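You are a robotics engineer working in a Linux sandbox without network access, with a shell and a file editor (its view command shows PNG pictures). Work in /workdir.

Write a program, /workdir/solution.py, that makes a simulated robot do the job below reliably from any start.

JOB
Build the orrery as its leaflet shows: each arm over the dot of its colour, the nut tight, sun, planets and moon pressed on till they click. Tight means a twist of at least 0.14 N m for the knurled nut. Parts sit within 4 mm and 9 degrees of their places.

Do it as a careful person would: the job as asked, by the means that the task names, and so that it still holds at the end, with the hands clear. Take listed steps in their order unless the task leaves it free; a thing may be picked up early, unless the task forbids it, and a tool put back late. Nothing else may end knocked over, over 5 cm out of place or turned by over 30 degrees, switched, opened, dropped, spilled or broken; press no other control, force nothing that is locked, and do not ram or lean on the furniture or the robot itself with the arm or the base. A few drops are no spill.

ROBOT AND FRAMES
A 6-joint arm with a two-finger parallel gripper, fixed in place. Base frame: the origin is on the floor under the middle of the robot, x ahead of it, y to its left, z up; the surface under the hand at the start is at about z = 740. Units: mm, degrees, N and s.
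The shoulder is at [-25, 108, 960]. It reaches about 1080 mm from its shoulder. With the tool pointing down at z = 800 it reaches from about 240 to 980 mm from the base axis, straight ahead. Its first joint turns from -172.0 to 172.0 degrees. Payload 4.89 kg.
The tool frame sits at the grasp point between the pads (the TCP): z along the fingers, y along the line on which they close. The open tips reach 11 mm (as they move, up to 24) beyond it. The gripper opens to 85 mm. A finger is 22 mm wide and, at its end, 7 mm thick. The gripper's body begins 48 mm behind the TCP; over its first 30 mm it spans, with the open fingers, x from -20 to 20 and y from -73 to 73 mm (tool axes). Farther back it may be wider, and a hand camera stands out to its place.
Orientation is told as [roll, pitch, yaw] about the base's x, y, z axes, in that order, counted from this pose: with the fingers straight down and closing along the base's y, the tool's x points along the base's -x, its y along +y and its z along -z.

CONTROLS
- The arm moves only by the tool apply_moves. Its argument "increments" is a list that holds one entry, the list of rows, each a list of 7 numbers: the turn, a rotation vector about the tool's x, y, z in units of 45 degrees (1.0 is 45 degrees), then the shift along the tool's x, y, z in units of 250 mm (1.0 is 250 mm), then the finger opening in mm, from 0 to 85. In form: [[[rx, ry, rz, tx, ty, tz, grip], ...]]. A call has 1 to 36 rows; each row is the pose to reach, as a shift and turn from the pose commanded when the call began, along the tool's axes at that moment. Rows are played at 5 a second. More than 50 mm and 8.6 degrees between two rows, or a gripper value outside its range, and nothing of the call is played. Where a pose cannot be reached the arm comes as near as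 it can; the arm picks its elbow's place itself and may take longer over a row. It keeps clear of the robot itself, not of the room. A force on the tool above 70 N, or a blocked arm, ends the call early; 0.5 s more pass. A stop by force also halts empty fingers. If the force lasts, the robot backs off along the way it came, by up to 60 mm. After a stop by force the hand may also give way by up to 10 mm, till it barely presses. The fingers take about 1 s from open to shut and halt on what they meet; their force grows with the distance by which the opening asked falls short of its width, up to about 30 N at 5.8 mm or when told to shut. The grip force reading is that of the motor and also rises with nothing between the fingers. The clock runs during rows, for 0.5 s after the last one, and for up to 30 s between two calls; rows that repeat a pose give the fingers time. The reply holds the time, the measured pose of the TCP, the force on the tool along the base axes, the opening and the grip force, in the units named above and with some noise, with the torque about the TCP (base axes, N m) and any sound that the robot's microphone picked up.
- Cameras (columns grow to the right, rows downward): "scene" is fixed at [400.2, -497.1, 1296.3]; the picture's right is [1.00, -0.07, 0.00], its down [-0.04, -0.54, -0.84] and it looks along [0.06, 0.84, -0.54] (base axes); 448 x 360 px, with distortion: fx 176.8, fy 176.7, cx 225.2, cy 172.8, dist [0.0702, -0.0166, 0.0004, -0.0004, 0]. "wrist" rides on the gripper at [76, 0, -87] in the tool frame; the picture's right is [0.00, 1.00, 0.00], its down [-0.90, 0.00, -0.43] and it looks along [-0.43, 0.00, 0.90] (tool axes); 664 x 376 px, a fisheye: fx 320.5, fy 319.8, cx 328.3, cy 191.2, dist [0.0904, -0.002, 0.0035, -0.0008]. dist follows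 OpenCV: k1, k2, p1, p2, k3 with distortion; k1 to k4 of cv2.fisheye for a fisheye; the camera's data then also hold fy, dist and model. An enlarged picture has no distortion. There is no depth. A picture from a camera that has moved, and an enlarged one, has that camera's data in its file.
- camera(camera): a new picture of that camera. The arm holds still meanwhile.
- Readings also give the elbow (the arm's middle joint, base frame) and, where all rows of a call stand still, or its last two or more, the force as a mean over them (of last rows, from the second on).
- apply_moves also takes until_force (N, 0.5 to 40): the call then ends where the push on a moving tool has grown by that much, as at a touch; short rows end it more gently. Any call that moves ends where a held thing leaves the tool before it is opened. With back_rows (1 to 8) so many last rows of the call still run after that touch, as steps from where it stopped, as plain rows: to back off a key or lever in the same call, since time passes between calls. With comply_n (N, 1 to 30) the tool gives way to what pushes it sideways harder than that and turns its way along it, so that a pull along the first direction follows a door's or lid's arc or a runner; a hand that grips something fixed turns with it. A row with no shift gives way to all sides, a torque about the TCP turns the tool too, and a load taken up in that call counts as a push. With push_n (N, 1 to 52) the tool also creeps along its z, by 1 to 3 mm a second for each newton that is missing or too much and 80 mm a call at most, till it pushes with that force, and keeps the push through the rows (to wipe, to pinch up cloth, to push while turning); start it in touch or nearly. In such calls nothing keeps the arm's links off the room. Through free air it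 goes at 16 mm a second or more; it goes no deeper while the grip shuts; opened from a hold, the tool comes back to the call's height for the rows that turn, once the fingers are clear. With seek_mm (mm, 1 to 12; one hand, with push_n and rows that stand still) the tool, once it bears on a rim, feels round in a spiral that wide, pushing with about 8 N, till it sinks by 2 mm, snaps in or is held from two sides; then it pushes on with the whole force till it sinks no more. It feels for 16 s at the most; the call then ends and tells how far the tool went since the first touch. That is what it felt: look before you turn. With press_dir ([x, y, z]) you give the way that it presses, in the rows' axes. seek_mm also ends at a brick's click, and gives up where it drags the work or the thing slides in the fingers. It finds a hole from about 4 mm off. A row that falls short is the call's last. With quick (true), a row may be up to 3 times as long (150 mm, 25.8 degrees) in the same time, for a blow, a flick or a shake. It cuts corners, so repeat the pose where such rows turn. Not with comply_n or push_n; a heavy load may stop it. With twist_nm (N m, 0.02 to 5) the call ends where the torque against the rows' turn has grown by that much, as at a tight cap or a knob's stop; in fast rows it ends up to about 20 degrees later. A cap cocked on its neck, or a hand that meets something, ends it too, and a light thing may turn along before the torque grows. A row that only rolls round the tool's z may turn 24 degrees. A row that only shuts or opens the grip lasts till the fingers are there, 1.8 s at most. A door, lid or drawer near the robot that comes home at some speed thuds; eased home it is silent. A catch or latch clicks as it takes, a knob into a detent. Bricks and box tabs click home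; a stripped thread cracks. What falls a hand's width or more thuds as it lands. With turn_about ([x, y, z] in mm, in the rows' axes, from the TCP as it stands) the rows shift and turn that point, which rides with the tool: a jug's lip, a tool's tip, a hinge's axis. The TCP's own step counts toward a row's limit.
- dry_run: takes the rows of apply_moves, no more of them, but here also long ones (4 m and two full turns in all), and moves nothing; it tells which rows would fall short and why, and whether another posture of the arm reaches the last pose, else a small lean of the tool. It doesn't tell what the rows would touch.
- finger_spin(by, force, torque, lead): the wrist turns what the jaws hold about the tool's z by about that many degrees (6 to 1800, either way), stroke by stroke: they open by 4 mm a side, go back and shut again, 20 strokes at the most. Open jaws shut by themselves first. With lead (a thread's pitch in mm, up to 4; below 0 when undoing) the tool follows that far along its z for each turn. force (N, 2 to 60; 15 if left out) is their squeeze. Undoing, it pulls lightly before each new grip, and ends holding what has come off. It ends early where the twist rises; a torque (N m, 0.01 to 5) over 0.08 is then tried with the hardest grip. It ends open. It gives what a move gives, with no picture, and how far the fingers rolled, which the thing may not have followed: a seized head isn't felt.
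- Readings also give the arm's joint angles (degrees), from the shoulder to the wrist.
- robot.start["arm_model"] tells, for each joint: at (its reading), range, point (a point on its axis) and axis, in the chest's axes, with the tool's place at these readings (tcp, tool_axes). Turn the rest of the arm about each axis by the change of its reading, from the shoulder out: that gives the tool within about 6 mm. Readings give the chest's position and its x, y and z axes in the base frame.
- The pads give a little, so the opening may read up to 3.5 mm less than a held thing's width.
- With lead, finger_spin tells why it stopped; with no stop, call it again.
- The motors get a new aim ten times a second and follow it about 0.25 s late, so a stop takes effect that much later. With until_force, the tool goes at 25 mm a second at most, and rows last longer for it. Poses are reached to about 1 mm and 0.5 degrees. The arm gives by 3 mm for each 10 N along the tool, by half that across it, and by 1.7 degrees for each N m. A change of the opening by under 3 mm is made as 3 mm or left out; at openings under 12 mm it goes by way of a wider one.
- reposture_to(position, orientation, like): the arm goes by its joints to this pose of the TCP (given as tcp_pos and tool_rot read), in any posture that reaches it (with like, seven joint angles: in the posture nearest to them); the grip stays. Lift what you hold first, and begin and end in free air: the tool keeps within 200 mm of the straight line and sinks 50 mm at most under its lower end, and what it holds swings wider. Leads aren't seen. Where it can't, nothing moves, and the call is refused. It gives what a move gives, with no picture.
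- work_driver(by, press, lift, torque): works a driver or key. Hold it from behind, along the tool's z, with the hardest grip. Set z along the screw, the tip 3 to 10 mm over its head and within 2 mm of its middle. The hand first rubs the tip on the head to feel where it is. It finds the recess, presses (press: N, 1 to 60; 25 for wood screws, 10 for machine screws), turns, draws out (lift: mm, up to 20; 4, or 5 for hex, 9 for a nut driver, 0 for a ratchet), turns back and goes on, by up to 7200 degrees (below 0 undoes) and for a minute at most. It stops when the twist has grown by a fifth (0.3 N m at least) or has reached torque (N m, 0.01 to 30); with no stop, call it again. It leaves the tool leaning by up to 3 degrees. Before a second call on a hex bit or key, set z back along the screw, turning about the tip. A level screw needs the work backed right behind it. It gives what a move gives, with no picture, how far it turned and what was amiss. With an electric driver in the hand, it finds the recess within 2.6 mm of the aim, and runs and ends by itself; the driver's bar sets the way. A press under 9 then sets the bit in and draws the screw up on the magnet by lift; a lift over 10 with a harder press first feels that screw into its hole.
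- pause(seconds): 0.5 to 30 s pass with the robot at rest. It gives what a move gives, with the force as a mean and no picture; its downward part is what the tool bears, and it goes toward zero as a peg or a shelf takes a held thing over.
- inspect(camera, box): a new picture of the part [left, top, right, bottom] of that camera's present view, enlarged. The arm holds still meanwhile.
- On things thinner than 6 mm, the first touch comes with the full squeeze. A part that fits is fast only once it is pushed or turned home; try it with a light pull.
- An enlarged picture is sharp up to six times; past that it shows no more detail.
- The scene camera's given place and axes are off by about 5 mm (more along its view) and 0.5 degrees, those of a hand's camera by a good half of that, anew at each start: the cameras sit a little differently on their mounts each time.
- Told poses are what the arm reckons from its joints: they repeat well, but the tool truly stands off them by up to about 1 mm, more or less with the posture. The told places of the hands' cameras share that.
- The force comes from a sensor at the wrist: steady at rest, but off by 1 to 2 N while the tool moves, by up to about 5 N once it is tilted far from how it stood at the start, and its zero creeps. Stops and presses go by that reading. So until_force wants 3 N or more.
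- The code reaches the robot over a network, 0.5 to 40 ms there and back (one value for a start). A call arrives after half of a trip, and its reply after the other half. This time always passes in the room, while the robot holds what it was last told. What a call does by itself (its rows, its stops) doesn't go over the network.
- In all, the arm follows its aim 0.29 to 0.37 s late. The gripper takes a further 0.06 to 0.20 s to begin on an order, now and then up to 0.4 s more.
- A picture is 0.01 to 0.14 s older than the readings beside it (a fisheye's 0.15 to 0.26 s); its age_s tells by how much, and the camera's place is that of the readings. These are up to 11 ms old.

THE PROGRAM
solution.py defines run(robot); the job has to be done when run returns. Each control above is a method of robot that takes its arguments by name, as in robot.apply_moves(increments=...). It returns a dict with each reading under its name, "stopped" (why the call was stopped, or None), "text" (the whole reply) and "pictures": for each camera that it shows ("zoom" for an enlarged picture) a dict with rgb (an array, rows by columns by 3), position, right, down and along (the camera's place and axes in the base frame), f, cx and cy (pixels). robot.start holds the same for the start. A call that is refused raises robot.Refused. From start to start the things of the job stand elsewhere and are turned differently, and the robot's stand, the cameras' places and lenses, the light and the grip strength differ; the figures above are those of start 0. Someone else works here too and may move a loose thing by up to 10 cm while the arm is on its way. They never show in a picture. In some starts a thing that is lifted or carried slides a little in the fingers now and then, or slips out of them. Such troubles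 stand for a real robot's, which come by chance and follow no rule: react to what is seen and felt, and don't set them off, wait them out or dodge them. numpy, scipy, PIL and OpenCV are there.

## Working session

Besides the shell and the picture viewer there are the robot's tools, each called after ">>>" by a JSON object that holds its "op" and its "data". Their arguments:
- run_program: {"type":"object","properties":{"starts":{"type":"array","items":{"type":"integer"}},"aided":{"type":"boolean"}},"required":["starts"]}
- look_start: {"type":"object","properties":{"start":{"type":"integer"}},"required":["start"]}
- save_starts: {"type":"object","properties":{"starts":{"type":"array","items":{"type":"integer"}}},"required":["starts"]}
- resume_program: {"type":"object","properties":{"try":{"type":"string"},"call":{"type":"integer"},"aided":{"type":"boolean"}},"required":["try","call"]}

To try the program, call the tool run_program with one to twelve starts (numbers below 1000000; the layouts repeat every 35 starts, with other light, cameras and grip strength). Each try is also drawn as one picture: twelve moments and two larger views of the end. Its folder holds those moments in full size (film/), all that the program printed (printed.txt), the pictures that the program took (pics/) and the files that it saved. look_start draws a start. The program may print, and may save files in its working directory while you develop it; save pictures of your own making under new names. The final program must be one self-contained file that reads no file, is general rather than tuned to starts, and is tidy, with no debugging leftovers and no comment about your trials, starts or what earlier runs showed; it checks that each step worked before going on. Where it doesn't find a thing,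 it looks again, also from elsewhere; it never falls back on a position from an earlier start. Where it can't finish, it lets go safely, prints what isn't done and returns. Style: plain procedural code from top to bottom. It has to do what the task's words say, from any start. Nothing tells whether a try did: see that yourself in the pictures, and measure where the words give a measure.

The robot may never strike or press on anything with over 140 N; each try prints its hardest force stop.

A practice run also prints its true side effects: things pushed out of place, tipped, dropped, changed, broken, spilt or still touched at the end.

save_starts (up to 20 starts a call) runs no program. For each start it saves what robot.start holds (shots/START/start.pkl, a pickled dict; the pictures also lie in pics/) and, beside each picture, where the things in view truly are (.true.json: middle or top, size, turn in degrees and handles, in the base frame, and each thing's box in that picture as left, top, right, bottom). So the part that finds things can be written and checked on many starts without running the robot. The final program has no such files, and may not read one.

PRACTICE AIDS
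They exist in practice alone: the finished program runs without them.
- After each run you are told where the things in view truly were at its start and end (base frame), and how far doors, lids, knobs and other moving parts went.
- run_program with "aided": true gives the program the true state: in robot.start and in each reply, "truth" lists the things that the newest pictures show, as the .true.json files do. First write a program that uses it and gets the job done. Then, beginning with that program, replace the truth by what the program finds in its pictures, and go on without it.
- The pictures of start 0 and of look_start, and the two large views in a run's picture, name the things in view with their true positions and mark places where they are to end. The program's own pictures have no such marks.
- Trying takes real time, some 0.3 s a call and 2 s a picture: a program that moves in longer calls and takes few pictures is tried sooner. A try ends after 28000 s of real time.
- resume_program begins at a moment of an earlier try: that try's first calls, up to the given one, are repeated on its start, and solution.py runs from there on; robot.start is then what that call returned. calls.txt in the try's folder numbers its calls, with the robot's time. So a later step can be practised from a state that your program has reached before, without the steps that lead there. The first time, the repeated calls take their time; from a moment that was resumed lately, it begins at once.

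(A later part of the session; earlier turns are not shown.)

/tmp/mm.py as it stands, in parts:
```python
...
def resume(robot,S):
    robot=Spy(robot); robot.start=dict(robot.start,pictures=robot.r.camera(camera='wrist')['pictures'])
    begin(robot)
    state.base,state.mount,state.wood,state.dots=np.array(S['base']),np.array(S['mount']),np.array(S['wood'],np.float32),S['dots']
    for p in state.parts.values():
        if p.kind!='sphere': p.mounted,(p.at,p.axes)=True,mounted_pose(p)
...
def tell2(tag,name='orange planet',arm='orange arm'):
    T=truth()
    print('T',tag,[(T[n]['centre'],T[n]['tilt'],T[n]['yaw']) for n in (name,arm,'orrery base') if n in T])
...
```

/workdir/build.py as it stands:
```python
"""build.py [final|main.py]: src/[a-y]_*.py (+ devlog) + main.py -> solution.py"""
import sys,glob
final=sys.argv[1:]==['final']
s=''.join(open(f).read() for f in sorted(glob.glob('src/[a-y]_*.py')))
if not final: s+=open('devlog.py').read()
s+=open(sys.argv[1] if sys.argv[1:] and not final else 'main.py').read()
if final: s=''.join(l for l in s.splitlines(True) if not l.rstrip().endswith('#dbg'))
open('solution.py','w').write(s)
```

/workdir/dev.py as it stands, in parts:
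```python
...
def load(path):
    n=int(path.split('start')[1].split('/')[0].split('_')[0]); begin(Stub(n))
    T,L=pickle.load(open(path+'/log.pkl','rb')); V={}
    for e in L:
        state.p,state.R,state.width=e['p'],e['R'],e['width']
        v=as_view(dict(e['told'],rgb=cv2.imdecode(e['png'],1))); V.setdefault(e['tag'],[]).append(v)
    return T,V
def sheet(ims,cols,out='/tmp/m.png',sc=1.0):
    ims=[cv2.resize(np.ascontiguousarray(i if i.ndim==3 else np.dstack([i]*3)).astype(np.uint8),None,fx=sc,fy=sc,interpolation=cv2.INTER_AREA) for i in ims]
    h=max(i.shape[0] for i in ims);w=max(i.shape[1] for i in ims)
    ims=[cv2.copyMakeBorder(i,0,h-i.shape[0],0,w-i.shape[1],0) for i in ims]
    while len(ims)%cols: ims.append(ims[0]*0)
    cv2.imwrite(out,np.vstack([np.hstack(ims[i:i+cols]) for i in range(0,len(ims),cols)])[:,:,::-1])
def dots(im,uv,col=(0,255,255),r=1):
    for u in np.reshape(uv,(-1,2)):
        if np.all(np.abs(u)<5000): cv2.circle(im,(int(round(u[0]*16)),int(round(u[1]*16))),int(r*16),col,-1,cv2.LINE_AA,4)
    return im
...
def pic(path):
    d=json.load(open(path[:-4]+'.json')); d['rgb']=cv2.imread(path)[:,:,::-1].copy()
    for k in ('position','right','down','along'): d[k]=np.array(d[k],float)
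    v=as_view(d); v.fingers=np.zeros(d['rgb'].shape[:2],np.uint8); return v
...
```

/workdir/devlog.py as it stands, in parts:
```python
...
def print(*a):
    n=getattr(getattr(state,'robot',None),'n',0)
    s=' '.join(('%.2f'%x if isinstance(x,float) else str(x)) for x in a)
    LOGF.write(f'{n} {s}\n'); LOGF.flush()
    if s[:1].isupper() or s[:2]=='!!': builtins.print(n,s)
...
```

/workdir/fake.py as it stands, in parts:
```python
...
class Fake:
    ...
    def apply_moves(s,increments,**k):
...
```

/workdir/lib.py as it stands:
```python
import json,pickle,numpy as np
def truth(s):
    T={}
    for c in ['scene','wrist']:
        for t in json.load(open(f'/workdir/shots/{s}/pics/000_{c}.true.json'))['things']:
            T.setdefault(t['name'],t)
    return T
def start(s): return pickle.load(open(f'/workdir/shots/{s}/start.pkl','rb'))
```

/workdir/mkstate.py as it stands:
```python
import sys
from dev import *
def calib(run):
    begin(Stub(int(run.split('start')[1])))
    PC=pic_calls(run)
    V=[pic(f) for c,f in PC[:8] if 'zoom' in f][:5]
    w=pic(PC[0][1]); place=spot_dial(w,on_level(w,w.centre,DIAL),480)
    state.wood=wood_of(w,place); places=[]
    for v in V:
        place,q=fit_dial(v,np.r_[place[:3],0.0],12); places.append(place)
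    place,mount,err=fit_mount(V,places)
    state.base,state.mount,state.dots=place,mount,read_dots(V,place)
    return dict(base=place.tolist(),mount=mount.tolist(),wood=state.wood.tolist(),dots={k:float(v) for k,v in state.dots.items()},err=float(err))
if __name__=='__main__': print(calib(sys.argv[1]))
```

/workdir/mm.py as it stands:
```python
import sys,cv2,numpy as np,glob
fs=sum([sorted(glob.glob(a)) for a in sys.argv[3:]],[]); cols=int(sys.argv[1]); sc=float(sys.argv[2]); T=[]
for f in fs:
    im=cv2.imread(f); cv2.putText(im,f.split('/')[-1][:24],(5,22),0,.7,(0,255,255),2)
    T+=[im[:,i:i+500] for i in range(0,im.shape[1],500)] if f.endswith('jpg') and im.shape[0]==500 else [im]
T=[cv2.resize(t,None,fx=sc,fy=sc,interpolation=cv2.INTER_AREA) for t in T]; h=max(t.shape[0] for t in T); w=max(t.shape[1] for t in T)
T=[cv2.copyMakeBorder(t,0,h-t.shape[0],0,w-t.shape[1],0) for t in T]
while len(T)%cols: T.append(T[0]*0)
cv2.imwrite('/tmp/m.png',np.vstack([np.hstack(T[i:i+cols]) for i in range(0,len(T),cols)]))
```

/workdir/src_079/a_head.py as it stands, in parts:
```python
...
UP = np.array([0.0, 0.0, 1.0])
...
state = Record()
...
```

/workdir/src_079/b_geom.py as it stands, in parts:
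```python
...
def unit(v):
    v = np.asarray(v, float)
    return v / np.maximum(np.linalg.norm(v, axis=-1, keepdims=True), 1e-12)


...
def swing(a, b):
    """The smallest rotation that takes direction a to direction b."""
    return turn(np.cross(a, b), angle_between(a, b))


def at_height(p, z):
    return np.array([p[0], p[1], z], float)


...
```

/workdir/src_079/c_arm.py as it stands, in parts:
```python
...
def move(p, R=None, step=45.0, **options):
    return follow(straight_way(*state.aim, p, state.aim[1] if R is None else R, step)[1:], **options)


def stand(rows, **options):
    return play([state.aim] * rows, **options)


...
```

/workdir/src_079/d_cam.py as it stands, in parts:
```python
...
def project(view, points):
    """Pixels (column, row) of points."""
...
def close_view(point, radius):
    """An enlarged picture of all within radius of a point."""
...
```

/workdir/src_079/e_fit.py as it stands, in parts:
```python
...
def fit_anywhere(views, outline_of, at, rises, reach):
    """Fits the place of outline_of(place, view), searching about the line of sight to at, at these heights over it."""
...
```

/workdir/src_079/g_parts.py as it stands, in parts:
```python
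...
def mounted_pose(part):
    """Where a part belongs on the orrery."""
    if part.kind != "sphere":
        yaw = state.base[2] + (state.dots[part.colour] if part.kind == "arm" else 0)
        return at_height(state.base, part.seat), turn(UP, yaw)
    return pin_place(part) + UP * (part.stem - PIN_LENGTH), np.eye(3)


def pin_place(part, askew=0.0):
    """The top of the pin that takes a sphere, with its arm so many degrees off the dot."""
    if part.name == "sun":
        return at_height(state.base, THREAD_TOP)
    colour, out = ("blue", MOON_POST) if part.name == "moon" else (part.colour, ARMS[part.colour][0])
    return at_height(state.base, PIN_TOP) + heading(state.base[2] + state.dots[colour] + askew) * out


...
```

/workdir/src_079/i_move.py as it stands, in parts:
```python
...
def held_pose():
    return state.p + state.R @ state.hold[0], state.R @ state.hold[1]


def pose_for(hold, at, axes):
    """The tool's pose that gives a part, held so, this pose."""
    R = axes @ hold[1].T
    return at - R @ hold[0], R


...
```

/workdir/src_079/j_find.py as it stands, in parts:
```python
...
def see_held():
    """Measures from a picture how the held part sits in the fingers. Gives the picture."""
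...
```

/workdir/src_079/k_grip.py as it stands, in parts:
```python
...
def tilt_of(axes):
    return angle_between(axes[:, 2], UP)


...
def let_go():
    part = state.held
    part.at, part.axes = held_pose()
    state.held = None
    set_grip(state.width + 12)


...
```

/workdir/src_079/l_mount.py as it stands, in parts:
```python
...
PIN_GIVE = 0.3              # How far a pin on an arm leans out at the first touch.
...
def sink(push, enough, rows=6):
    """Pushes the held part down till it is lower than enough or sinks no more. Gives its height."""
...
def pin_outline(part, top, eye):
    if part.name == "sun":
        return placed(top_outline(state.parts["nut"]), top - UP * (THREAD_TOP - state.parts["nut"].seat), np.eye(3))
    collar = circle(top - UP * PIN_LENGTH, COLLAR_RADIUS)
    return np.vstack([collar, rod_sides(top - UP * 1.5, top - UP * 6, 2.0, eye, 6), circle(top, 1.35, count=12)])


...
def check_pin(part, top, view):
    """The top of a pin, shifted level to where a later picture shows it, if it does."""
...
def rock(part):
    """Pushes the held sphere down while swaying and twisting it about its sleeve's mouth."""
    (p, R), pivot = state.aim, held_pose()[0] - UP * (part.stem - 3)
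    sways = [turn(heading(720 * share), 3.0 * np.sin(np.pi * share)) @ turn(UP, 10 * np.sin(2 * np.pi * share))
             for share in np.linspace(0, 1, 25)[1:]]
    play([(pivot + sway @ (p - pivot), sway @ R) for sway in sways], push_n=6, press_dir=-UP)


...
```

View /workdir/runs/079_start327/pics/624_zoom.png

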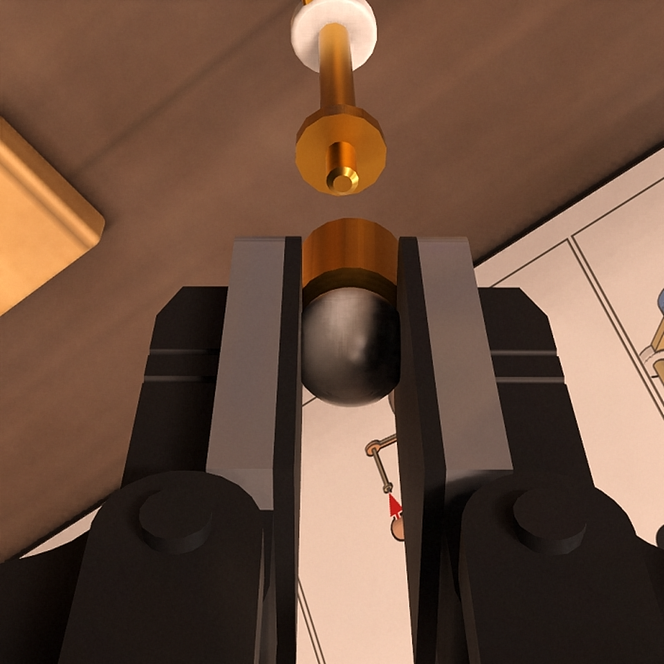

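```bash
cd /workdir && sed -n 1,330p final_079.py
```

```text
"""Builds the orrery: gear, six arms, nut, then sun, planets and moon.

Lengths are in mm and angles in degrees, in the robot's base frame. A pose of the tool is a
position p and a matrix R whose columns are the tool's axes.
"""
from copy import copy
from functools import lru_cache
from types import SimpleNamespace as Record

import cv2
import numpy as np
from scipy.optimize import least_squares, linear_sum_assignment
from scipy.spatial import ConvexHull, KDTree
from scipy.spatial.transform import Rotation

UP = np.array([0.0, 0.0, 1.0])
TOOL_DOWN = np.diag([-1.0, 1.0, -1.0])

TABLE = 740.0
DIAL, SEAT, HEX_TOP, PIN_TOP, THREAD_TOP = TABLE + np.array([23.0, 40.0, 125.0, 142.0, 145.0])
BASE_RADIUS, DOT_CIRCLE, DOT_RADIUS = 78.0, 47.0, 8.5
HUB_RADIUS, HOLE_FLATS, BAR_HEIGHT, FOOT_RADIUS = 13.0, 12.4, 4.0, 10.5
POST_RADIUS, COLLAR_RADIUS, SLEEVE, PIN_LENGTH = 2.5, 6.0, 9.6, 8.5

# The arms in the leaflet's order: how far out their posts stand, and how high they are.
ARMS = {"purple": (142.0, 92.0), "orange": (122.0, 80.0), "red": (102.0, 68.0),
        "blue": (84.5, 56.0), "green": (68.0, 43.0), "black": (52.0, 31.0)}
MOON_POST = 116.0
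# The spheres: colour and radius of the ball.
SPHERES = {"black planet": ("black", 7.0), "green planet": ("green", 10.0), "moon": ("white", 6.0),
           "blue planet": ("blue", 10.5), "red planet": ("red", 8.0), "orange planet": ("orange", 15.0),
           "purple planet": ("purple", 11.0), "sun": ("yellow", 18.0)}

state = Record()


class Trouble(Exception):
    """A step that did not work; the text says why."""


# ---------------------------------------------------------------- geometry

def unit(v):
    v = np.asarray(v, float)
    return v / np.maximum(np.linalg.norm(v, axis=-1, keepdims=True), 1e-12)


def length(v):
    return np.linalg.norm(v, axis=-1)


def heading(degrees):
    """The level unit vector(s) at this bearing."""
    a = np.radians(degrees)
    return np.stack([np.cos(a), np.sin(a), np.zeros_like(a)], -1)


def bearing(v):
    return np.degrees(np.arctan2(v[1], v[0]))


def wrapped(degrees, period=360.0):
    return (degrees + period / 2) % period - period / 2


def turn(axis, degrees):
    return Rotation.from_rotvec(unit(axis) * degrees, degrees=True).as_matrix()


def angle_between(a, b):
    return np.degrees(np.arccos(np.clip(unit(a) @ unit(b), -1, 1)))


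def swing(a, b):
    """The smallest rotation that takes direction a to direction b."""
    return turn(np.cross(a, b), angle_between(a, b))


def at_height(p, z):
    return np.array([p[0], p[1], z], float)


def tool_frame(yaw, lean=0.0):
    """Fingers down, the camera looking towards yaw; a positive lean takes the camera up over the tips."""
    return turn(UP, yaw) @ turn([0, 1, 0], lean) @ TOOL_DOWN


# ---------------------------------------------------------------- the arm

def read_arm_model(start):
    """Link lengths and joint ranges of the arm."""
    model = start["arm_model"]
    point = np.array(model["point"]) + start["chest position"]
    side = np.array(model["axis"][1])
    down = np.array(model["tool_axes"])[:, 2]
    wrist = point[6] + down * ((point[5] - point[6]) @ down)

    def flat(v):
        return length(v - side * (v @ side))

    return Record(origin=point[0], upper=flat(point[3] - point[1]), fore=flat(point[4] - point[3]),
                  knuckle=flat(wrist - point[4]), offset=(wrist - point[0]) @ side,
                  inset=(wrist - point[4]) @ side,
                  hand=length(np.array(model["tcp"]) + start["chest position"] - wrist),
                  ranges=np.array(model["range"])[[0, 1, 3, 4, 5, 6]])


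def posture(p, R):
    """Joint angles for a pose, the slack left in reach, and points along the wrist and forearm."""
    arm, z = state.arm, R[:, 2]
    wrist = p - arm.hand * z
    v = wrist - arm.origin
    pan = bearing(v) - np.degrees(np.arcsin(min(1.0, arm.offset / max(length(v[:2]), 1e-6))))
    out, side = heading(pan), heading(pan + 90)
    ahead = unit(np.cross(z, side))
    knuckle = wrist - arm.knuckle * ahead
    far, high = (knuckle - arm.origin) @ out, knuckle[2] - arm.origin[2]
    span = np.hypot(far, high)
    bend = np.arccos(np.clip((span ** 2 - arm.upper ** 2 - arm.fore ** 2) / (2 * arm.upper * arm.fore), -1, 1))
    lift = np.arctan2(far, high) - np.arctan2(arm.fore * np.sin(bend), arm.upper + arm.fore * np.cos(bend))
    pitch = np.degrees(lift + bend - np.arctan2(ahead @ out, ahead[2])) + 90
    roll = np.degrees(np.arctan2(np.cross(ahead, -R[:, 0]) @ z, -R[:, 0] @ ahead))
    joints = np.array([pan, np.degrees(lift), np.degrees(bend), pitch, angle_between(z, side), roll])
    elbow = arm.origin + arm.upper * (np.sin(lift) * out + np.cos(lift) * UP) + (arm.offset - arm.inset) * side
    return Record(joints=joints, slack=arm.upper + arm.fore - span,
                  chain=np.array([wrist, knuckle, knuckle - arm.inset * side, elbow]))


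def pan_of(point):
    return bearing(point - state.arm.origin)


def reachable(p, R, slack=6.0):
    """Whether the arm takes a pose with this much to spare, both in reach and before it meets itself or its stand."""
    pose = posture(p, R)
    pan, lift, bend, pitch, side, _ = pose.joints
    low, high = state.arm.ranges.T
    margin = np.array([3, 3, 3, 3, 3, 2.5])
    room_to_fold = min(157.5 - bend, 250 - pitch, lift - np.interp(pan, [20, 30], [-30, -18]))
    clear_of_stand = length((p - state.arm.origin)[:2]) > np.interp(pan_of(p), [45, 75], [300, 375])
    return bool(min(pose.slack, 1.5 * room_to_fold) > slack and clear_of_stand and 18 < side < 162
                and np.all(pose.joints > low + margin) and np.all(pose.joints < high - margin))


def between(p0, R0, p1, R1, share):
    """A pose on the straight way between two poses, on which the last joint turns evenly."""
    p = p0 + (p1 - p0) * share
    R = turn(np.cross(R0[:, 2], R1[:, 2]), angle_between(R0[:, 2], R1[:, 2]) * share) @ R0
    roll = posture(p0, R0).joints[5] * (1 - share) + posture(p1, R1).joints[5] * share
    return p, turn(R[:, 2], roll - posture(p, R).joints[5]) @ R


def take_readings(reply, asked=None):
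    """Notes a reply, and where the arm now aims: near the asked pose if it got there, else where it stands."""
    state.reply = reply
    state.p = np.array(reply["tcp_pos"], float)
    state.R = Rotation.from_euler("xyz", reply["tool_rot"], degrees=True).as_matrix() @ TOOL_DOWN
    state.width = reply["grip_width"]
    state.heard += str(reply.get("heard", ""))
    state.aim = state.p, state.R
    if asked is not None and length(asked[0] - state.p) < 1.6:
        slip = Rotation.from_matrix(state.R @ asked[1].T).as_rotvec()
        state.aim = asked[0] + 0.25 * (state.p - asked[0]), Rotation.from_rotvec(0.4 * slip).as_matrix() @ asked[1]
    return reply


def play(poses, **options):
    """Plays poses, one a row. Tells whether all of them were played."""
    p0, R0 = state.aim
    rows = [[*Rotation.from_matrix(R0.T @ R).as_rotvec(degrees=True) / 45, *R0.T @ (p - p0) / 250, state.grip]
            for p, R in poses]
    if "press_dir" in options:
        options["press_dir"] = (R0.T @ options["press_dir"]).tolist()
    reply = state.robot.apply_moves(increments=[np.array(rows).tolist()], **options)
    done = not reply["stopped"] and "out of reach" not in reply["text"]
    take_readings(reply, poses[-1] if done and "push_n" not in options and "comply_n" not in options else None)
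    part = state.held
    if part and state.width < 1:
        part.at, part.fell, state.held = at_height(state.p, TABLE), True, None
        raise Trouble(f"the {part.name} is no longer in the fingers")
    if part and "left the tool" in reply["text"]:
        stand(4)
    return done


def straight_way(p0, R0, p1, R1, step):
    """Poses on the way between two poses, both included, at most step mm and one row's turn apart."""
    count = max(1, int(np.ceil(length(p1 - p0) / step)))
    while True:
        poses = [between(p0, R0, p1, R1, i / count) for i in range(count + 1)]
        largest = np.degrees(max(Rotation.from_matrix(a[1].T @ b[1]).magnitude() for a, b in zip(poses, poses[1:])))
        if largest < 7.8:
            return poses
        count = int(count * largest / 7.8) + 1


def follow(poses, **options):
    """Plays any number of poses and comes to rest at the last. Tells whether it got there."""
    return all(play(poses[i:i + 34] + poses[i:i + 34][-1:] * 2, **options) for i in range(0, len(poses), 34))


def move(p, R=None, step=45.0, **options):
    return follow(straight_way(*state.aim, p, state.aim[1] if R is None else R, step)[1:], **options)


def stand(rows, **options):
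    return play([state.aim] * rows, **options)


def set_grip(width):
    state.grip = float(np.clip(width, 0, 85))
    stand(2)


def tip_reach(width):
    """How far the fingertips stand out beyond the tool's point at this opening."""
    return np.sqrt(57.5 ** 2 - (width / 2 - 5.5) ** 2) - 33.0


# ---------------------------------------------------------------- pictures

def as_view(picture):
    """A picture with its camera's place, corrected for how the camera sits on its mount."""
    view = Record(rgb=picture["rgb"], told=picture, centre=np.array([picture["cx"], picture["cy"]]),
                  focal=np.array([picture["f"], picture.get("fy", picture["f"])]),
                  dist=picture.get("dist"), p=state.p, R=state.R, width=state.width)
    remount(view, state.mount)
    return view


def remount(view, mount):
    axes = np.array([view.told["right"], view.told["down"], view.told["along"]], float).T
    view.eye = view.told["position"] + axes @ mount[:3]
    view.axes = axes @ Rotation.from_rotvec(mount[3:], degrees=True).as_matrix()


def fisheye_radius(angle, k):
    return angle * (1 + angle ** 2 * (k[0] + angle ** 2 * (k[1] + angle ** 2 * (k[2] + angle ** 2 * k[3]))))


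def project(view, points):
    """Pixels (column, row) of points."""
    v = (points - view.eye) @ view.axes
    if view.dist is None:
        return v[..., :2] / np.maximum(v[..., 2:], 1e-3) * view.focal + view.centre
    off = np.maximum(length(v[..., :2]), 1e-9)
    radius = fisheye_radius(np.minimum(np.arctan2(off, v[..., 2]), 1.4), view.dist)
    return v[..., :2] * (radius / off)[..., None] * view.focal + view.centre


def rays(view, pixels):
    """Unit directions in which pixels look."""
    flat = (np.asarray(pixels, float) - view.centre) / view.focal
    off = np.maximum(length(flat), 1e-9)
    if view.dist is not None:
        angles = np.linspace(0, 1.4, 400)
        flat = flat * (np.tan(np.interp(off, fisheye_radius(angles, view.dist), angles)) / off)[..., None]
    return unit(np.concatenate([flat, np.ones_like(flat[..., :1])], -1) @ view.axes.T)


def on_level(view, pixels, z):
    """The points at height z that pixels show."""
    d = rays(view, pixels)
    return view.eye + d * ((z - view.eye[2]) / np.minimum(d[..., 2:], -1e-3))


def sample(image, pixels):
    """Image values at pixels, which may lie between whole ones."""
    flat = np.asarray(pixels, np.float32).reshape(-1, 2)
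    padded = np.resize(flat, ((len(flat) // 1024 + 1) * 1024, 2)).reshape(-1, 1024, 2)
    values = cv2.remap(image, padded, None, cv2.INTER_LINEAR, borderMode=cv2.BORDER_REPLICATE)
    return values.reshape(-1, *image.shape[2:])[:len(flat)].reshape(np.shape(pixels)[:-1] + image.shape[2:])


def in_picture(view, pixels, margin=0.0):
    size = np.array(view.rgb.shape[1::-1])
    return np.all((pixels >= margin) & (pixels <= size - 1 - margin), -1)


def read_camera(start):
    """The wrist camera's lens and its told place on the tool."""
    view = as_view(start["pictures"]["wrist"])
    return Record(centre=view.centre, focal=view.focal, dist=view.dist, rgb=view.rgb,
                  eye=state.R.T @ (view.eye - state.p), axes=state.R.T @ view.axes)


def camera_at(p, R):
    """The wrist camera as it would stand with the tool at this pose."""
    lens = state.lens
    return Record(centre=lens.centre, focal=lens.focal, dist=lens.dist, rgb=lens.rgb,
                  eye=p + R @ lens.eye, axes=R @ lens.axes)


def wide_view():
    return as_view(state.robot.camera(camera="wrist")["pictures"]["wrist"])


def close_view(point, radius):
    """An enlarged picture of all within radius of a point."""
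    camera = camera_at(state.p, state.R)
    half = min(max(camera.focal[0] * radius / length(point - camera.eye), 40), 185)
    size = np.array(camera.rgb.shape[1::-1])
    middle = np.clip(project(camera, point), half, size - half)
    box = [int(round(v)) for v in (*(middle - half), *(middle + half))]
    return as_view(state.robot.inspect(camera="wrist", box=box)["pictures"]["zoom"])


def viewing_pose(point, distance, yaw, lean, raised=0.0):
    """The pose from which the camera sees point, raised by so many degrees from the picture's middle."""
    R = tool_frame(yaw, lean)
    sight = state.lens.axes @ [0, -np.sin(np.radians(raised)), np.cos(np.radians(raised))]
    return point - R @ (state.lens.eye + sight * distance), R


# ---------------------------------------------------------------- fitting outlines to pictures
# An outline is an array of rows [x, y, z, tx, ty, tz, shown]: points on an edge, its direction there,
# and 0 where the thing itself hides the point.

def across(axis):
    """Two unit vectors square to axis and to each other."""
    first = unit(np.cross(axis, [0.31, 0.93, 0.17]))
    return first, np.cross(unit(axis), first)


def circle(centre, radius, axis=UP, count=40):
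    u, v = across(axis)
    a = np.linspace(0, 2 * np.pi, count, endpoint=False)[:, None]
    cos, sin = np.cos(a), np.sin(a)
    return np.hstack([centre + radius * (cos * u + sin * v), cos * v - sin * u, np.ones_like(a)])
```

```bash
cd /workdir && cat devlog.py | head -60; cat >> m_common.py <<'E'
S327={'base': [722.9126404360475, 205.24801202346077, 14.991435457658332], 'mount': [-3.7720298450265184, 0.970973078038304, 1.4035915484767343, 0.07702593791869838, 0.46793167774004496, -0.3818725903471621], 'wood': [0.3130651116371155, -0.26434460282325745, 4.798524856567383], 'dots': {'blue': 0.0, 'purple': 60.0, 'green': 120.0, 'red': 180.0, 'black': 240.0, 'orange': 300.0}, 'err': 0.14443295010690477}
E
cat > /tmp/a.py <<'E'
from dev import *
from mkstate import calib
run='runs/079_start327'
calib(run)
part=state.parts['moon']
def tool_of(v):
    axes=np.array([v.told["right"], v.told["down"], v.told["along"]]).T
    return v.told['position'],axes
views=[pic(f'{run}/pics/{n}_zoom.png') for n in (620,622)]
for askew in (0,-4.5,4.5):
    f=fit_anywhere(views, lambda x, view: pin_outline(part, x, view.eye), pin_place(part, askew), np.arange(-6, 7.0), 8)
    print(askew,f,pin_place(part))
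top=fit_anywhere(views, lambda x, view: pin_outline(part, x, view.eye), pin_place(part, 0), np.arange(-6, 7.0), 8)[0]
print(repr(top.tolist()))
v=pic(f'{run}/pics/624_zoom.png')
print(check_pin(part,top,v)-top)
ims=[]
for w in views+[v]:
    im=w.rgb.copy(); dots(im,project(w,pin_outline(part,top,w.eye)[:,:3])); ims.append(im)
sheet(ims,3,sc=0.8)
print(json.load(open(f'{run}/pics/624_zoom.json')))
E
PYTHONPATH=. python3 /tmp/a.py
```

```text
import time, builtins, pickle
np.set_printoptions(precision=1,suppress=True,linewidth=200)
LOGF=open('log.txt','w')
def print(*a):
    n=getattr(getattr(state,'robot',None),'n',0)
    s=' '.join(('%.2f'%x if isinstance(x,float) else str(x)) for x in a)
    LOGF.write(f'{n} {s}\n'); LOGF.flush()
    if s[:1].isupper() or s[:2]=='!!': builtins.print(n,s)
class Spy:
    def __init__(s,r): s.r=r; s.n=0; s.start=r.start; s.Refused=r.Refused
    def __getattr__(s,k):
        f=getattr(s.r,k)
        def g(**a):
            x=f(**a); s.n+=1
            if k in ('inspect','camera'):
                with open('poses.pkl','ab') as fh: pickle.dump((s.n,state.p,state.R,state.width,getattr(state,'hold',None),getattr(state.held,'name',None),getattr(state,'base',None)),fh)
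            if isinstance(x,dict):
                if x.get('stopped') and 'as much as was asked' not in x['stopped'] and 'torque asked' not in x['stopped']: print('!!' if 'seek_mm' not in a else 'stop',x['stopped'][:150],x['tcp_pos'],x['grip_width'])
                if x.get('heard'): print('heard' if x['heard']=='snap' else '!! heard',x['heard'])
                if 'out of reach' in x.get('text',''): print('!! out of reach',x['tcp_pos'])
            return x
        return g
def note(tag,views,outline,*a):
    print('see',tag,*a)
    ims=[]
    for v in views:
        im=v.rgb.copy()
        if outline:
            o=outline(v)
            for u in project(v,o[o[:,6]>0,:3]):
                if np.all(np.abs(u)<5000): cv2.circle(im,(int(u[0]*16),int(u[1]*16)),28,(0,255,255),-1,cv2.LINE_AA,4)
        ims.append(cv2.resize(im,(500,500),interpolation=cv2.INTER_AREA))
    if ims: cv2.imwrite(f"n{state.robot.n:04d}_{tag.replace(' ','_')}.jpg",np.hstack(ims)[:,:,::-1])
def checkpoint():
    import pickle
    pickle.dump({k:v for k,v in vars(state).items() if k not in ('robot','survey','reply','mishaps')},open(f'ck{state.robot.n}.pkl','wb'))Traceback (most recent call last):
  File "/tmp/a.py", line 1, in <module>
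    from dev import *
  File "/workdir/dev.py", line 1, in <module>
    import glob,pickle,numpy as np,cv2,sys,time
ModuleNotFoundError: No module named 'cv2'
```

View /tmp/m.png

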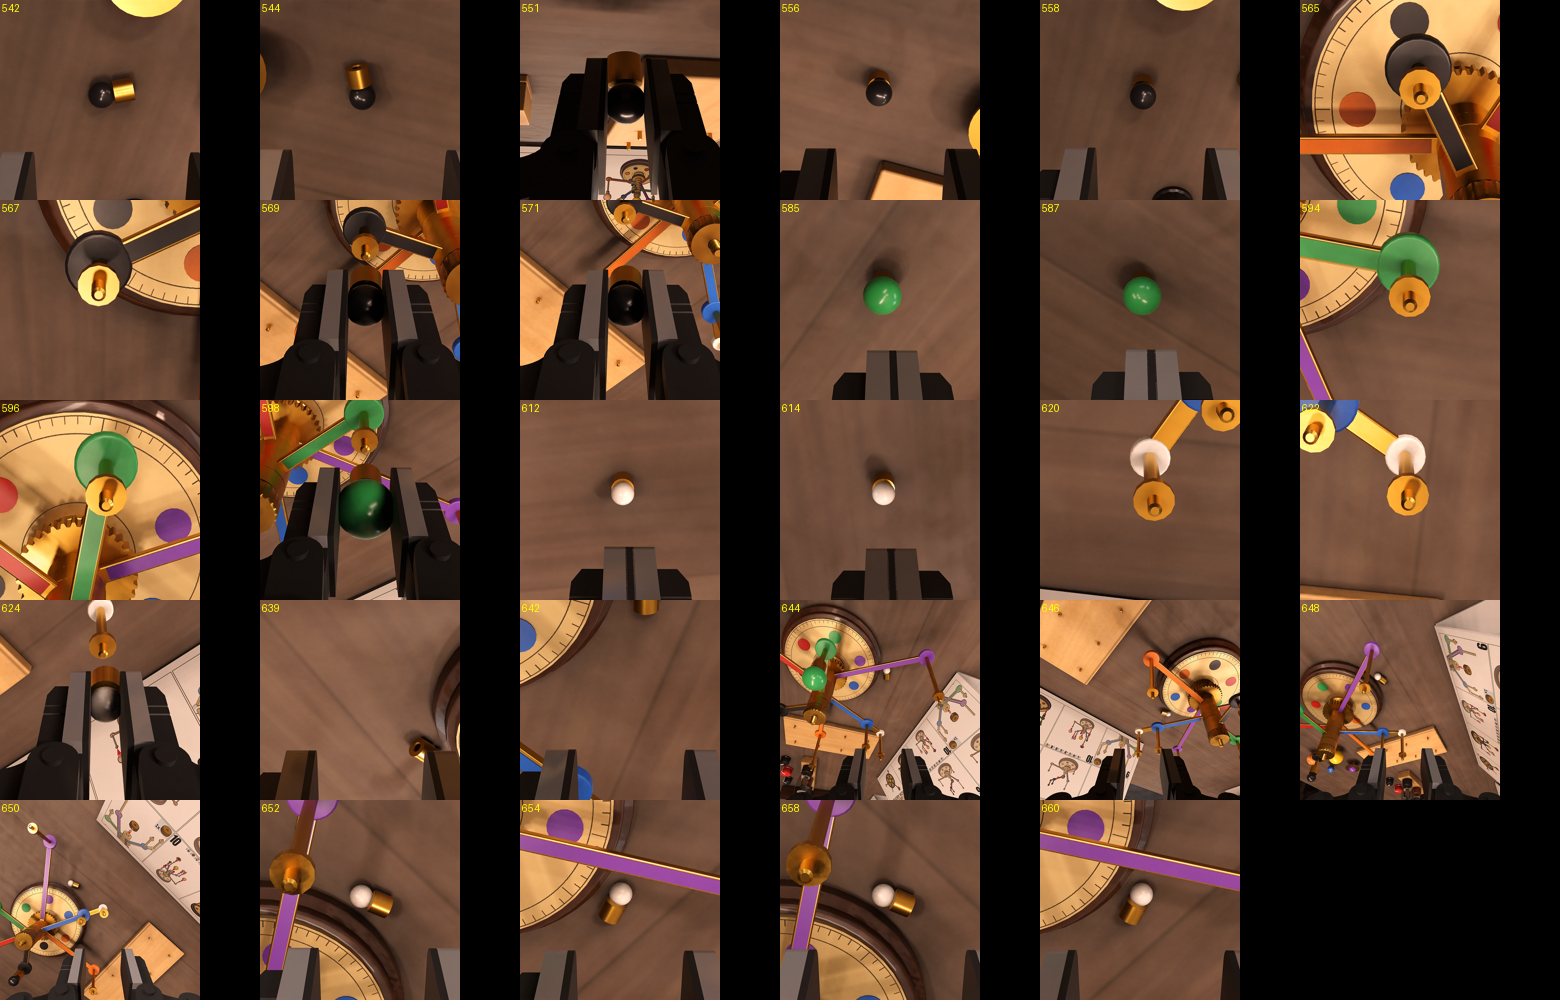

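```bash
cd /workdir && echo $PYTHONPATH; cp /tmp/a.py t_a.py && python3 t_a.py
```

```text
0 (array([834.14, 236.75, 885.27]), np.float64(0.9375)) [834.96 235.25 882.  ]
-4.5 (array([827.55, 227.04, 884.7 ]), np.float64(0.296875)) [834.96 235.25 882.  ]
4.5 (array([834.14, 236.75, 885.26]), np.float64(0.9375)) [834.96 235.25 882.  ]
[834.1430890659194, 236.75265075653672, 885.2656926716677]
pin again 0.796875 [-0.98 -0.74 -0.01]
[-0.98 -0.74 -0.01]
{'position': [758.9, 230.1, 1022.9], 'right': [-0.0842, 0.9965, 0.0], 'down': [0.8994, 0.076, 0.4304], 'along': [0.4288, 0.0363, -0.9026], 'f': 1272.5, 'cx': 324.4, 'cy': 126.1, 'age_s': 0.22}
```

View /tmp/m.png

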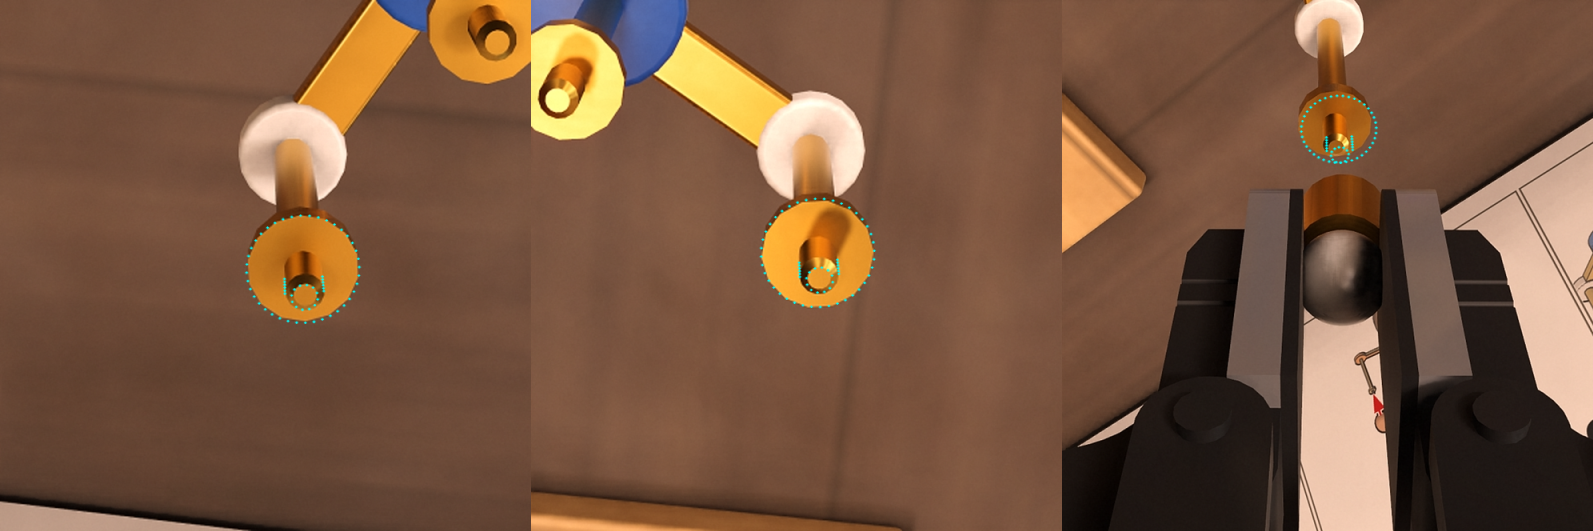

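```bash
cd /workdir && cat > m_moon3.py <<'E'
def run(robot):
    r=robot.apply_moves(increments=[[[0,0,0,0,0,0,0]]*2])
    robot.start.update({k:v for k,v in r.items() if k!='pictures'})
    resume(robot,S327); P=state.parts; part=P['moon']; t=lambda s: tell2(s,'white moon','blue arm')
    state.grip=0.0
    for n in ('black planet','green planet'): P[n].mounted,(P[n].at,P[n].axes)=True,mounted_pose(P[n])
    top=np.array([834.1430890659194, 236.75265075653672, 885.2656926716677])
    state.held=part; part.at,part.axes=top+UP*(part.stem+15),np.eye(3)
    state.hold=state.R.T@(part.at-state.p),state.R.T
    print('Hold',state.hold[0],state.p); t('start')
    top=check_pin(part,top,see_held()); print('Hold',state.hold[0],tilt_of(held_pose()[1]),top, held_pose()[0])
    axes = swing(held_pose()[1][:, 2], UP) @ held_pose()[1]
    outwards = unit(at_height(pin_place(part), 0) - at_height(state.base, 0))
    move(*pose_for(state.hold, top + outwards * PIN_GIVE + UP * (part.stem + 3), axes), step=14)
    def look(tag):
        print('D',tag,top[2]-(held_pose()[0][2]-part.stem),held_pose()[0],state.reply['ft_force'],state.reply['wrist_torque'],state.width); close_view(held_pose()[0]-UP*10,40); t(tag)
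    look('above'); state.heard=''
    sink(5, top[2] + part.stem - 3); look('sunk')
    rock(part); look('rocked')
    stand(8, push_n=2, press_dir=-UP); look('eased')
    let_go(); look('let go')
E
cat m_common.py m_moon3.py > /tmp/mm.py; python3 build.py /tmp/mm.py; grep -n "#dbg" src/*.py | cut -c1-190; grep -h -A3 "see pin" runs/06*/log.txt | head -20
```

```text
src/c_arm.py:72:    state.force = np.array(reply.get("mean force", reply["ft_force"]), float) #dbg
src/i_move.py:80:    print('short', state.p - p) if length(state.p - p) > 1.6 else 0 #dbg
src/j_find.py:33:    print('calibrate', place, mount, error) #dbg
src/j_find.py:59:    note('dial', [view], lambda v: dial_outline(place), quality, place - state.base) #dbg
src/j_find.py:76:            note('dial moved', [view], lambda v: dial_outline(place), quality, place - state.base) #dbg
src/j_find.py:123:        print('survey', part.name, part.at) #dbg
src/j_find.py:164:        note(part.name, views, lambda v: part_outline(part, fit[0], fit[1], v.eye), fit[2], fit[0], angle_between(fit[1][:, 2], UP)) #dbg
src/j_find.py:168:        note('fallen ' + part.name, views, lambda v: ring_outline(part, at, axes, v.eye), quality, at, tilt_of(axes)) #dbg
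src/j_find.py:181:    note(part.name + ' not there', views, None, at) #dbg
src/j_find.py:235:    print('held fits', np.array([merit(*fit) for fit in fits]) * 100) #dbg
src/j_find.py:237:    note('held', [view], lambda v: part_outline(part, at, axes, v.eye), quality, state.R.T @ (at - held_pose()[0]), Rotation.from_matrix(state.R.T @ axes @ state.hold[1].T)
src/j_find.py:244:    print('slid', shift @ aside, shift @ sight) #dbg
src/k_grip.py:223:    print('width', state.width, grasp.width) #dbg
src/k_grip.py:246:    print('take', part.name, 'cost %.1f lean %.0f' % (grasp.cost, angle_between(grasp.R[:, 2], -UP)), grasp.opening, grasp.p, getattr(grasp, 'entry', '')) #dbg
src/k_grip.py:283:    print('set down', part.name, 'cost %.1f' % best.cost, best.at) #dbg
src/k_grip.py:302:    print('touch', state.p - p) #dbg
src/l_mount.py:59:        print('ready?', part.name, 'lying' * bool(lying), '%.1f %.1f' % (cost_of(grasp), cost_of(easy))) #dbg
src/l_mount.py:93:    print('mount plan', part.name, plan.cost) #dbg
src/l_mount.py:117:        print('sink', push, held_pose()[0][2] - enough, state.force) #dbg
src/l_mount.py:159:        print('nut seek', held_pose()[0][2], state.reply['text'][-200:]) #dbg
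src/l_mount.py:167:        print('spin', held_pose()[0][2], state.reply['stopped']) #dbg
src/l_mount.py:188:        print('undo', held_pose()[0][2], state.reply['stopped'], state.width) #dbg
src/l_mount.py:216:    top, quality = max(fits, key=lambda fit: fit[1]) #dbg
src/l_mount.py:217:    note('pin', views, lambda v: pin_outline(part, top, v.eye), quality, top - pin_place(part)) #dbg
src/l_mount.py:234:    print('pin again', quality, seen - top) #dbg
src/l_mount.py:259:        print('on pin', held_pose()[0] - UP * part.stem - top, state.force, state.heard) #dbg
src/l_mount.py:262:            print('seek', held_pose()[0] - UP * part.stem - top, state.reply['text'][-200:]) #dbg
src/l_mount.py:267:            print('rocked', held_pose()[0] - UP * part.stem - top, state.force, state.heard) #dbg
src/l_mount.py:270:            print('eased', held_pose()[0] - UP * part.stem - top, state.force, state.heard) #dbg
src/l_mount.py:299:        print('lean', push, state.p - p, state.force, state.heard) #dbg
src/l_mount.py:301:        print('press', push, state.p - p, state.force, state.heard, angle_between(state.R[:, 2], R[:, 2]), state.width) #dbg
src/l_mount.py:304:            print('sway', push, state.p - p, state.force, state.heard) #dbg
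src/y_begin.py:44:    checkpoint() #dbg
src/y_begin.py:60:    checkpoint() #dbg
45 see pin 0.93 [-3.5  0.5 -0.1]
47 held fits [82.6 43.7 42.1 82.6]
47 see held 0.93 [-0.1 -0.6  0.9] [ 0.5 -0.3 -0. ]
47 pin again 0.97 [-0.  -0.3 -0. ]
--
74 see pin 0.96 [ 0.4  0.2 -1.2]
76 held fits [97.8 97.8 69.2 97.8]
76 see held 1.00 [-0.2  0.1 -0.3] [-0.1 -0.1  0. ]
76 pin again 0.94 [ 0.4 -0.  -0. ]
--
115 see pin 0.97 [ 0.8  0.1 -1. ]
117 held fits [97.  97.  68.3 97. ]
117 see held 0.97 [ 0.1 -0.4  0.3] [-0.4 -0.6 -0. ]
117 pin again 0.95 [-0.  -0.1 -0. ]
--
143 see pin 0.95 [ 1.  -0.2 -3.4]
146 held fits [ 97.8  97.8  72.6 100. ]
146 see held 0.98 [-0.4 -0.2  0.8] [ 0.1  0.2 -0. ]
146 pin again 1.00 [ 0.4 -0.3 -0. ]
--
```

>>> {"op": "resume_program", "data": {"try": "079_start327", "call": 568, "aided": true}}

```text
start 327: the program ran to its end; ended at 1540 s after 19 calls; force stops 0; side effects: none; picture: runs/080_start327/film.png
truly, at the start (base frame, mm): orrery base middle [721.0, 205.0, 812.0], turned -45.0 degrees; gear wheel middle [594.0, 25.0, 745.0], turned 41.0 degrees; purple arm middle [594.0, 320.0, 786.0], turned 50.0 degrees; orange arm middle [664.0, 471.0, 780.0], turned -7.0 degrees; red arm middle [525.0, 533.0, 774.0], turned 2.0 degrees; blue arm middle [533.0, 361.0, 768.0], turned 33.0 degrees; green arm middle [620.0, 141.0, 762.0], turned 123.0 degrees; black arm middle [500.0, 167.0, 756.0], turned 166.0 degrees; purple planet middle [855.0, 5.0, 767.0], turned -49.0 degrees; orange planet middle [671.0, 63.0, 753.0], turned -40.0 degrees; red planet middle [648.0, 276.0, 747.0], turned -58.0 degrees; blue planet middle [881.0, 104.0, 761.0], turned -51.0 degrees; white moon middle [712.0, 365.0, 746.0], turned 167.0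 degrees; green planet middle [602.0, 7.0, 757.0], turned 116.0 degrees; knurled nut middle [870.0, 210.0, 746.0], turned -131.0 degrees; yellow sun middle [1012.0, 51.0, 756.0], turned -28.0 degrees
truly, at the end (base frame, mm): orrery base middle [721.0, 205.0, 812.0], turned -45.0 degrees; gear wheel middle [721.0, 205.0, 785.0], turned -105.0 degrees; purple arm middle [740.0, 272.0, 836.0], turned 75.0 degrees; orange arm middle [764.0, 163.0, 842.0], turned -45.0 degrees; red arm middle [674.0, 192.0, 848.0], turned -164.0 degrees; blue arm middle [775.0, 220.0, 852.0], turned 15.0 degrees; green arm middle [698.0, 229.0, 860.0], turned 135.0 degrees; black arm middle [714.0, 182.0, 866.0], turned -108.0 degrees; purple planet middle [769.0, -34.0, 755.0], turned -9.0 degrees; orange planet middle [663.0, -11.0, 759.0], turned -60.0 degrees; blue planet middle [709.0, -60.0, 755.0], turned 148.0 degrees; white moon middle [835.0, 236.0, 882.0], turned 5.0 degrees; green planet middle [673.0, 254.0, 888.0], turned -18.0 degrees; black planet middle [705.0, 156.0, 886.0], turned 116.0 degrees; knurled nut middle [721.0, 205.0, 869.0], turned 148.0 degrees; yellow sun middle [722.0, 24.0, 762.0], turned -168.0 degrees
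0 Hold [-0.6 -0.1 19.4] [833.6 236.8 935.3]
1 T start [([833.0, 236.0, 911.0], 2, 14.0), ([774.0, 220.0, 854.0], 1, 15.0), ([721.0, 205.0, 812.0], 0, -45.0)]
2 Hold [-2.3 -0.5 19.7] 1.77 [833.8 236.1 885.3] [835.9 236.5 915.6]
3 D above -3.37 [834.1 235.7 904.2] [0.9, -1.4, -0.4] [0.24, 0.1, 0.01] 11.60
5 T above [([831.0, 236.0, 900.0], 0, 14.0), ([774.0, 220.0, 854.0], 1, 15.0), ([721.0, 205.0, 812.0], 0, -45.0)]
6 D sunk 9.43 [834.4 235.8 891.4] [3.3, -1.8, 1.3] [0.37, 0.05, 0.03] 11.60
8 T sunk [([832.0, 236.0, 887.0], 6, 11.0), ([775.0, 220.0, 852.0], 2, 15.0), ([721.0, 205.0, 812.0], 0, -45.0)]
9 D rocked 17.71 [835.7 236.9 883.1] [6.1, 0.4, 6.2] [0.27, 0.03, -0.01] 11.60
11 T rocked [([834.0, 237.0, 879.0], 7, 8.0), ([775.0, 220.0, 851.0], 3, 15.0), ([721.0, 205.0, 812.0], 0, -45.0)]
12 D eased 16.02 [835.2 236.4 884.8] [4.5, -0.2, 1.9] [0.22, 0.06, 0.01] 11.20
14 T eased [([834.0, 236.0, 881.0], 7, 8.0), ([775.0, 220.0, 852.0], 2, 15.0), ([721.0, 205.0, 812.0], 0, -45.0)]
15 D let go 15.32 [835.4 236.6 885.5] [1.3, -0.9, -0.3] [0.15, 0.16, 0.01] 22.80
17 T let go [([835.0, 236.0, 882.0], 2, 5.0), ([775.0, 220.0, 852.0], 2, 15.0), ([721.0, 205.0, 812.0], 0, -45.0)]
```

```bash
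cd /workdir && cat > t_b.py <<'E'
import glob,re,numpy as np,collections
def vec(s): return np.array([float(x) for x in re.search(r'\[([^\]]*)\]',s).group(1).split()])
rows=collections.defaultdict(list)
for f in sorted(glob.glob('runs/*/log.txt')):
    n=int(f.split('/')[1][:3])
    if n<35: continue
    name=None;cur=None
    for l in open(f):
        l=l.rstrip()
        m=re.match(r'\d+ take (.*) cost',l)
        if m: name=m.group(1);cur=None
        elif ' see pin ' in l: cur=dict(run=f.split('/')[1],pin=vec(l),seq=[],out='')
        elif cur is not None and name:
            m=re.match(r'\d+ (on pin|rocked|eased|seek) ',l)
            if m:
                if not cur['seq']: rows[name].append(cur)
                cur['seq'].append((m.group(1)[0],round(-(vec(l)[2]+cur['pin'][2]),1)))
            elif 'heard snap' in l: cur['out']+='S'
            elif re.match(r'\d+ [A-Z]\w*( \w+)?: ',l): cur['out']+=l[-40:]; cur=None
import pickle; pickle.dump(dict(rows),open('/tmp/rows.pkl','wb'))
for name,R in rows.items():
    print('==',name,len(R),'pin z pct',np.percentile([r['pin'][2] for r in R],[0,10,50,90,100]))
    first=[[d for k,d in r['seq'] if k=='e'] for r in R]
    ok=[f[-1] for f,r in zip(first,R) if f and r['out'].startswith('S')]
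    if ok: print('   last eased (success)',np.sort(ok))
    print('   first on-pin',np.sort([r['seq'][0][1] for r in R]))
    for r in R:
        if len(r['seq'])>3 or not r['out'].startswith('S'): print('   ',r['run'],r['pin'][2],' '.join(k+str(d) for k,d in r['seq']),r['out'])
E
python3 t_b.py | cut -c1-260
```

```text
== black planet 4 pin z pct [-2.   -1.61 -0.4  -0.1  -0.1 ]
   last eased (success) [ 9.9 10.1 10.3 10.7]
   first on-pin [5.1 8.2 8.4 9.4]
    069_start259 -2.0 o5.1 r10.7 e10.0 o10.3 r10.6 e10.2 o10.3 r10.8 e10.2 o10.2 r10.7 e10.1 S
== green planet 4 pin z pct [-1.2  -1.11 -0.8  -0.56 -0.5 ]
   last eased (success) [ 9.4  9.7 10.1 10.4]
   first on-pin [8.  8.5 9.  9.6]
    067_start259 -1.2 o8.0 r10.9 e9.7 o10.0 r10.9 e9.6 o9.8 r10.6 e9.4 o10.0 r10.9 e9.7 S
    068_start259 -0.9 o9.0 r10.9 e9.9 o9.9 r10.7 e9.4 o10.2 r11.2 e9.4 S
    073_start259 -0.5 o8.5 r10.9 e9.6 o10.1 r10.8 e10.1 S
== moon 5 pin z pct [-1.8  -1.76 -1.7  -1.08 -1.  ]
   last eased (success) [12.3 12.6 13.  13.1 13.8]
   first on-pin [ 7.2 10.1 10.1 10.6 11.3]
== blue planet 4 pin z pct [-3.4  -3.31 -3.   -2.76 -2.7 ]
   last eased (success) [11.3 11.7 11.8 11.8]
   first on-pin [7.1 7.2 9.1 9.6]
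    067_start259 -3.4 o9.6 r12.4 e11.5 o11.8 r12.3 e11.7 o11.6 r12.2 e11.7 o12.0 r12.4 e11.8 S
    068_start259 -2.9 o7.1 r12.6 e11.3 o12.0 r12.8 e11.7 o12.0 r12.5 e11.8 S
    069_start259 -3.1 o9.1 r12.9 e11.2 o12.1 r13.0 e11.6 o11.6 r13.1 e11.7 S
    073_start259 -2.7 o7.2 r12.7 e11.3 o11.6 r12.5 e11.5 o11.5 r12.8 e11.3 S
== red planet 4 pin z pct [1.3  1.42 2.   2.44 2.5 ]
   last eased (success) [7.9 8.3 8.4 9.5]
   first on-pin [1.  4.6 5.3 6. ]
== orange planet 4 pin z pct [-1.9  -1.57 -0.7  -0.39 -0.3 ]
   last eased (success) [10.6 10.6 11.2 11.9]
   first on-pin [8.4 8.6 8.9 9.8]
== purple planet 4 pin z pct [-0.4  -0.31 -0.1  -0.03  0.  ]
   last eased (success) [10.2 10.2 10.8 11.4]
   first on-pin [4.7 4.9 5.3 9. ]
    073_start259 -0.0 o4.9 r8.1 e8.5 o6.8 r13.0 e11.4 S
== sun 3 pin z pct [-0.3  -0.22  0.1   0.34  0.4 ]
   last eased (success) [8.6 8.7 8.8]
   first on-pin [8.5 8.6 8.6]
    068_start259 0.4 o8.5 r8.8 e8.7 o8.7 r8.8 e8.6 o8.9 r8.9 e8.8 S
    069_start259 0.1 o8.6 r8.8 e8.8 o8.7 r8.7 e8.6 o8.7 r8.7 e8.7 S
    073_start259 -0.3 o8.6 r8.7 e8.6 o8.4 r8.5 e8.3 o8.5 r8.6 e8.5 o8.6 r8.7 e8.6 S
```

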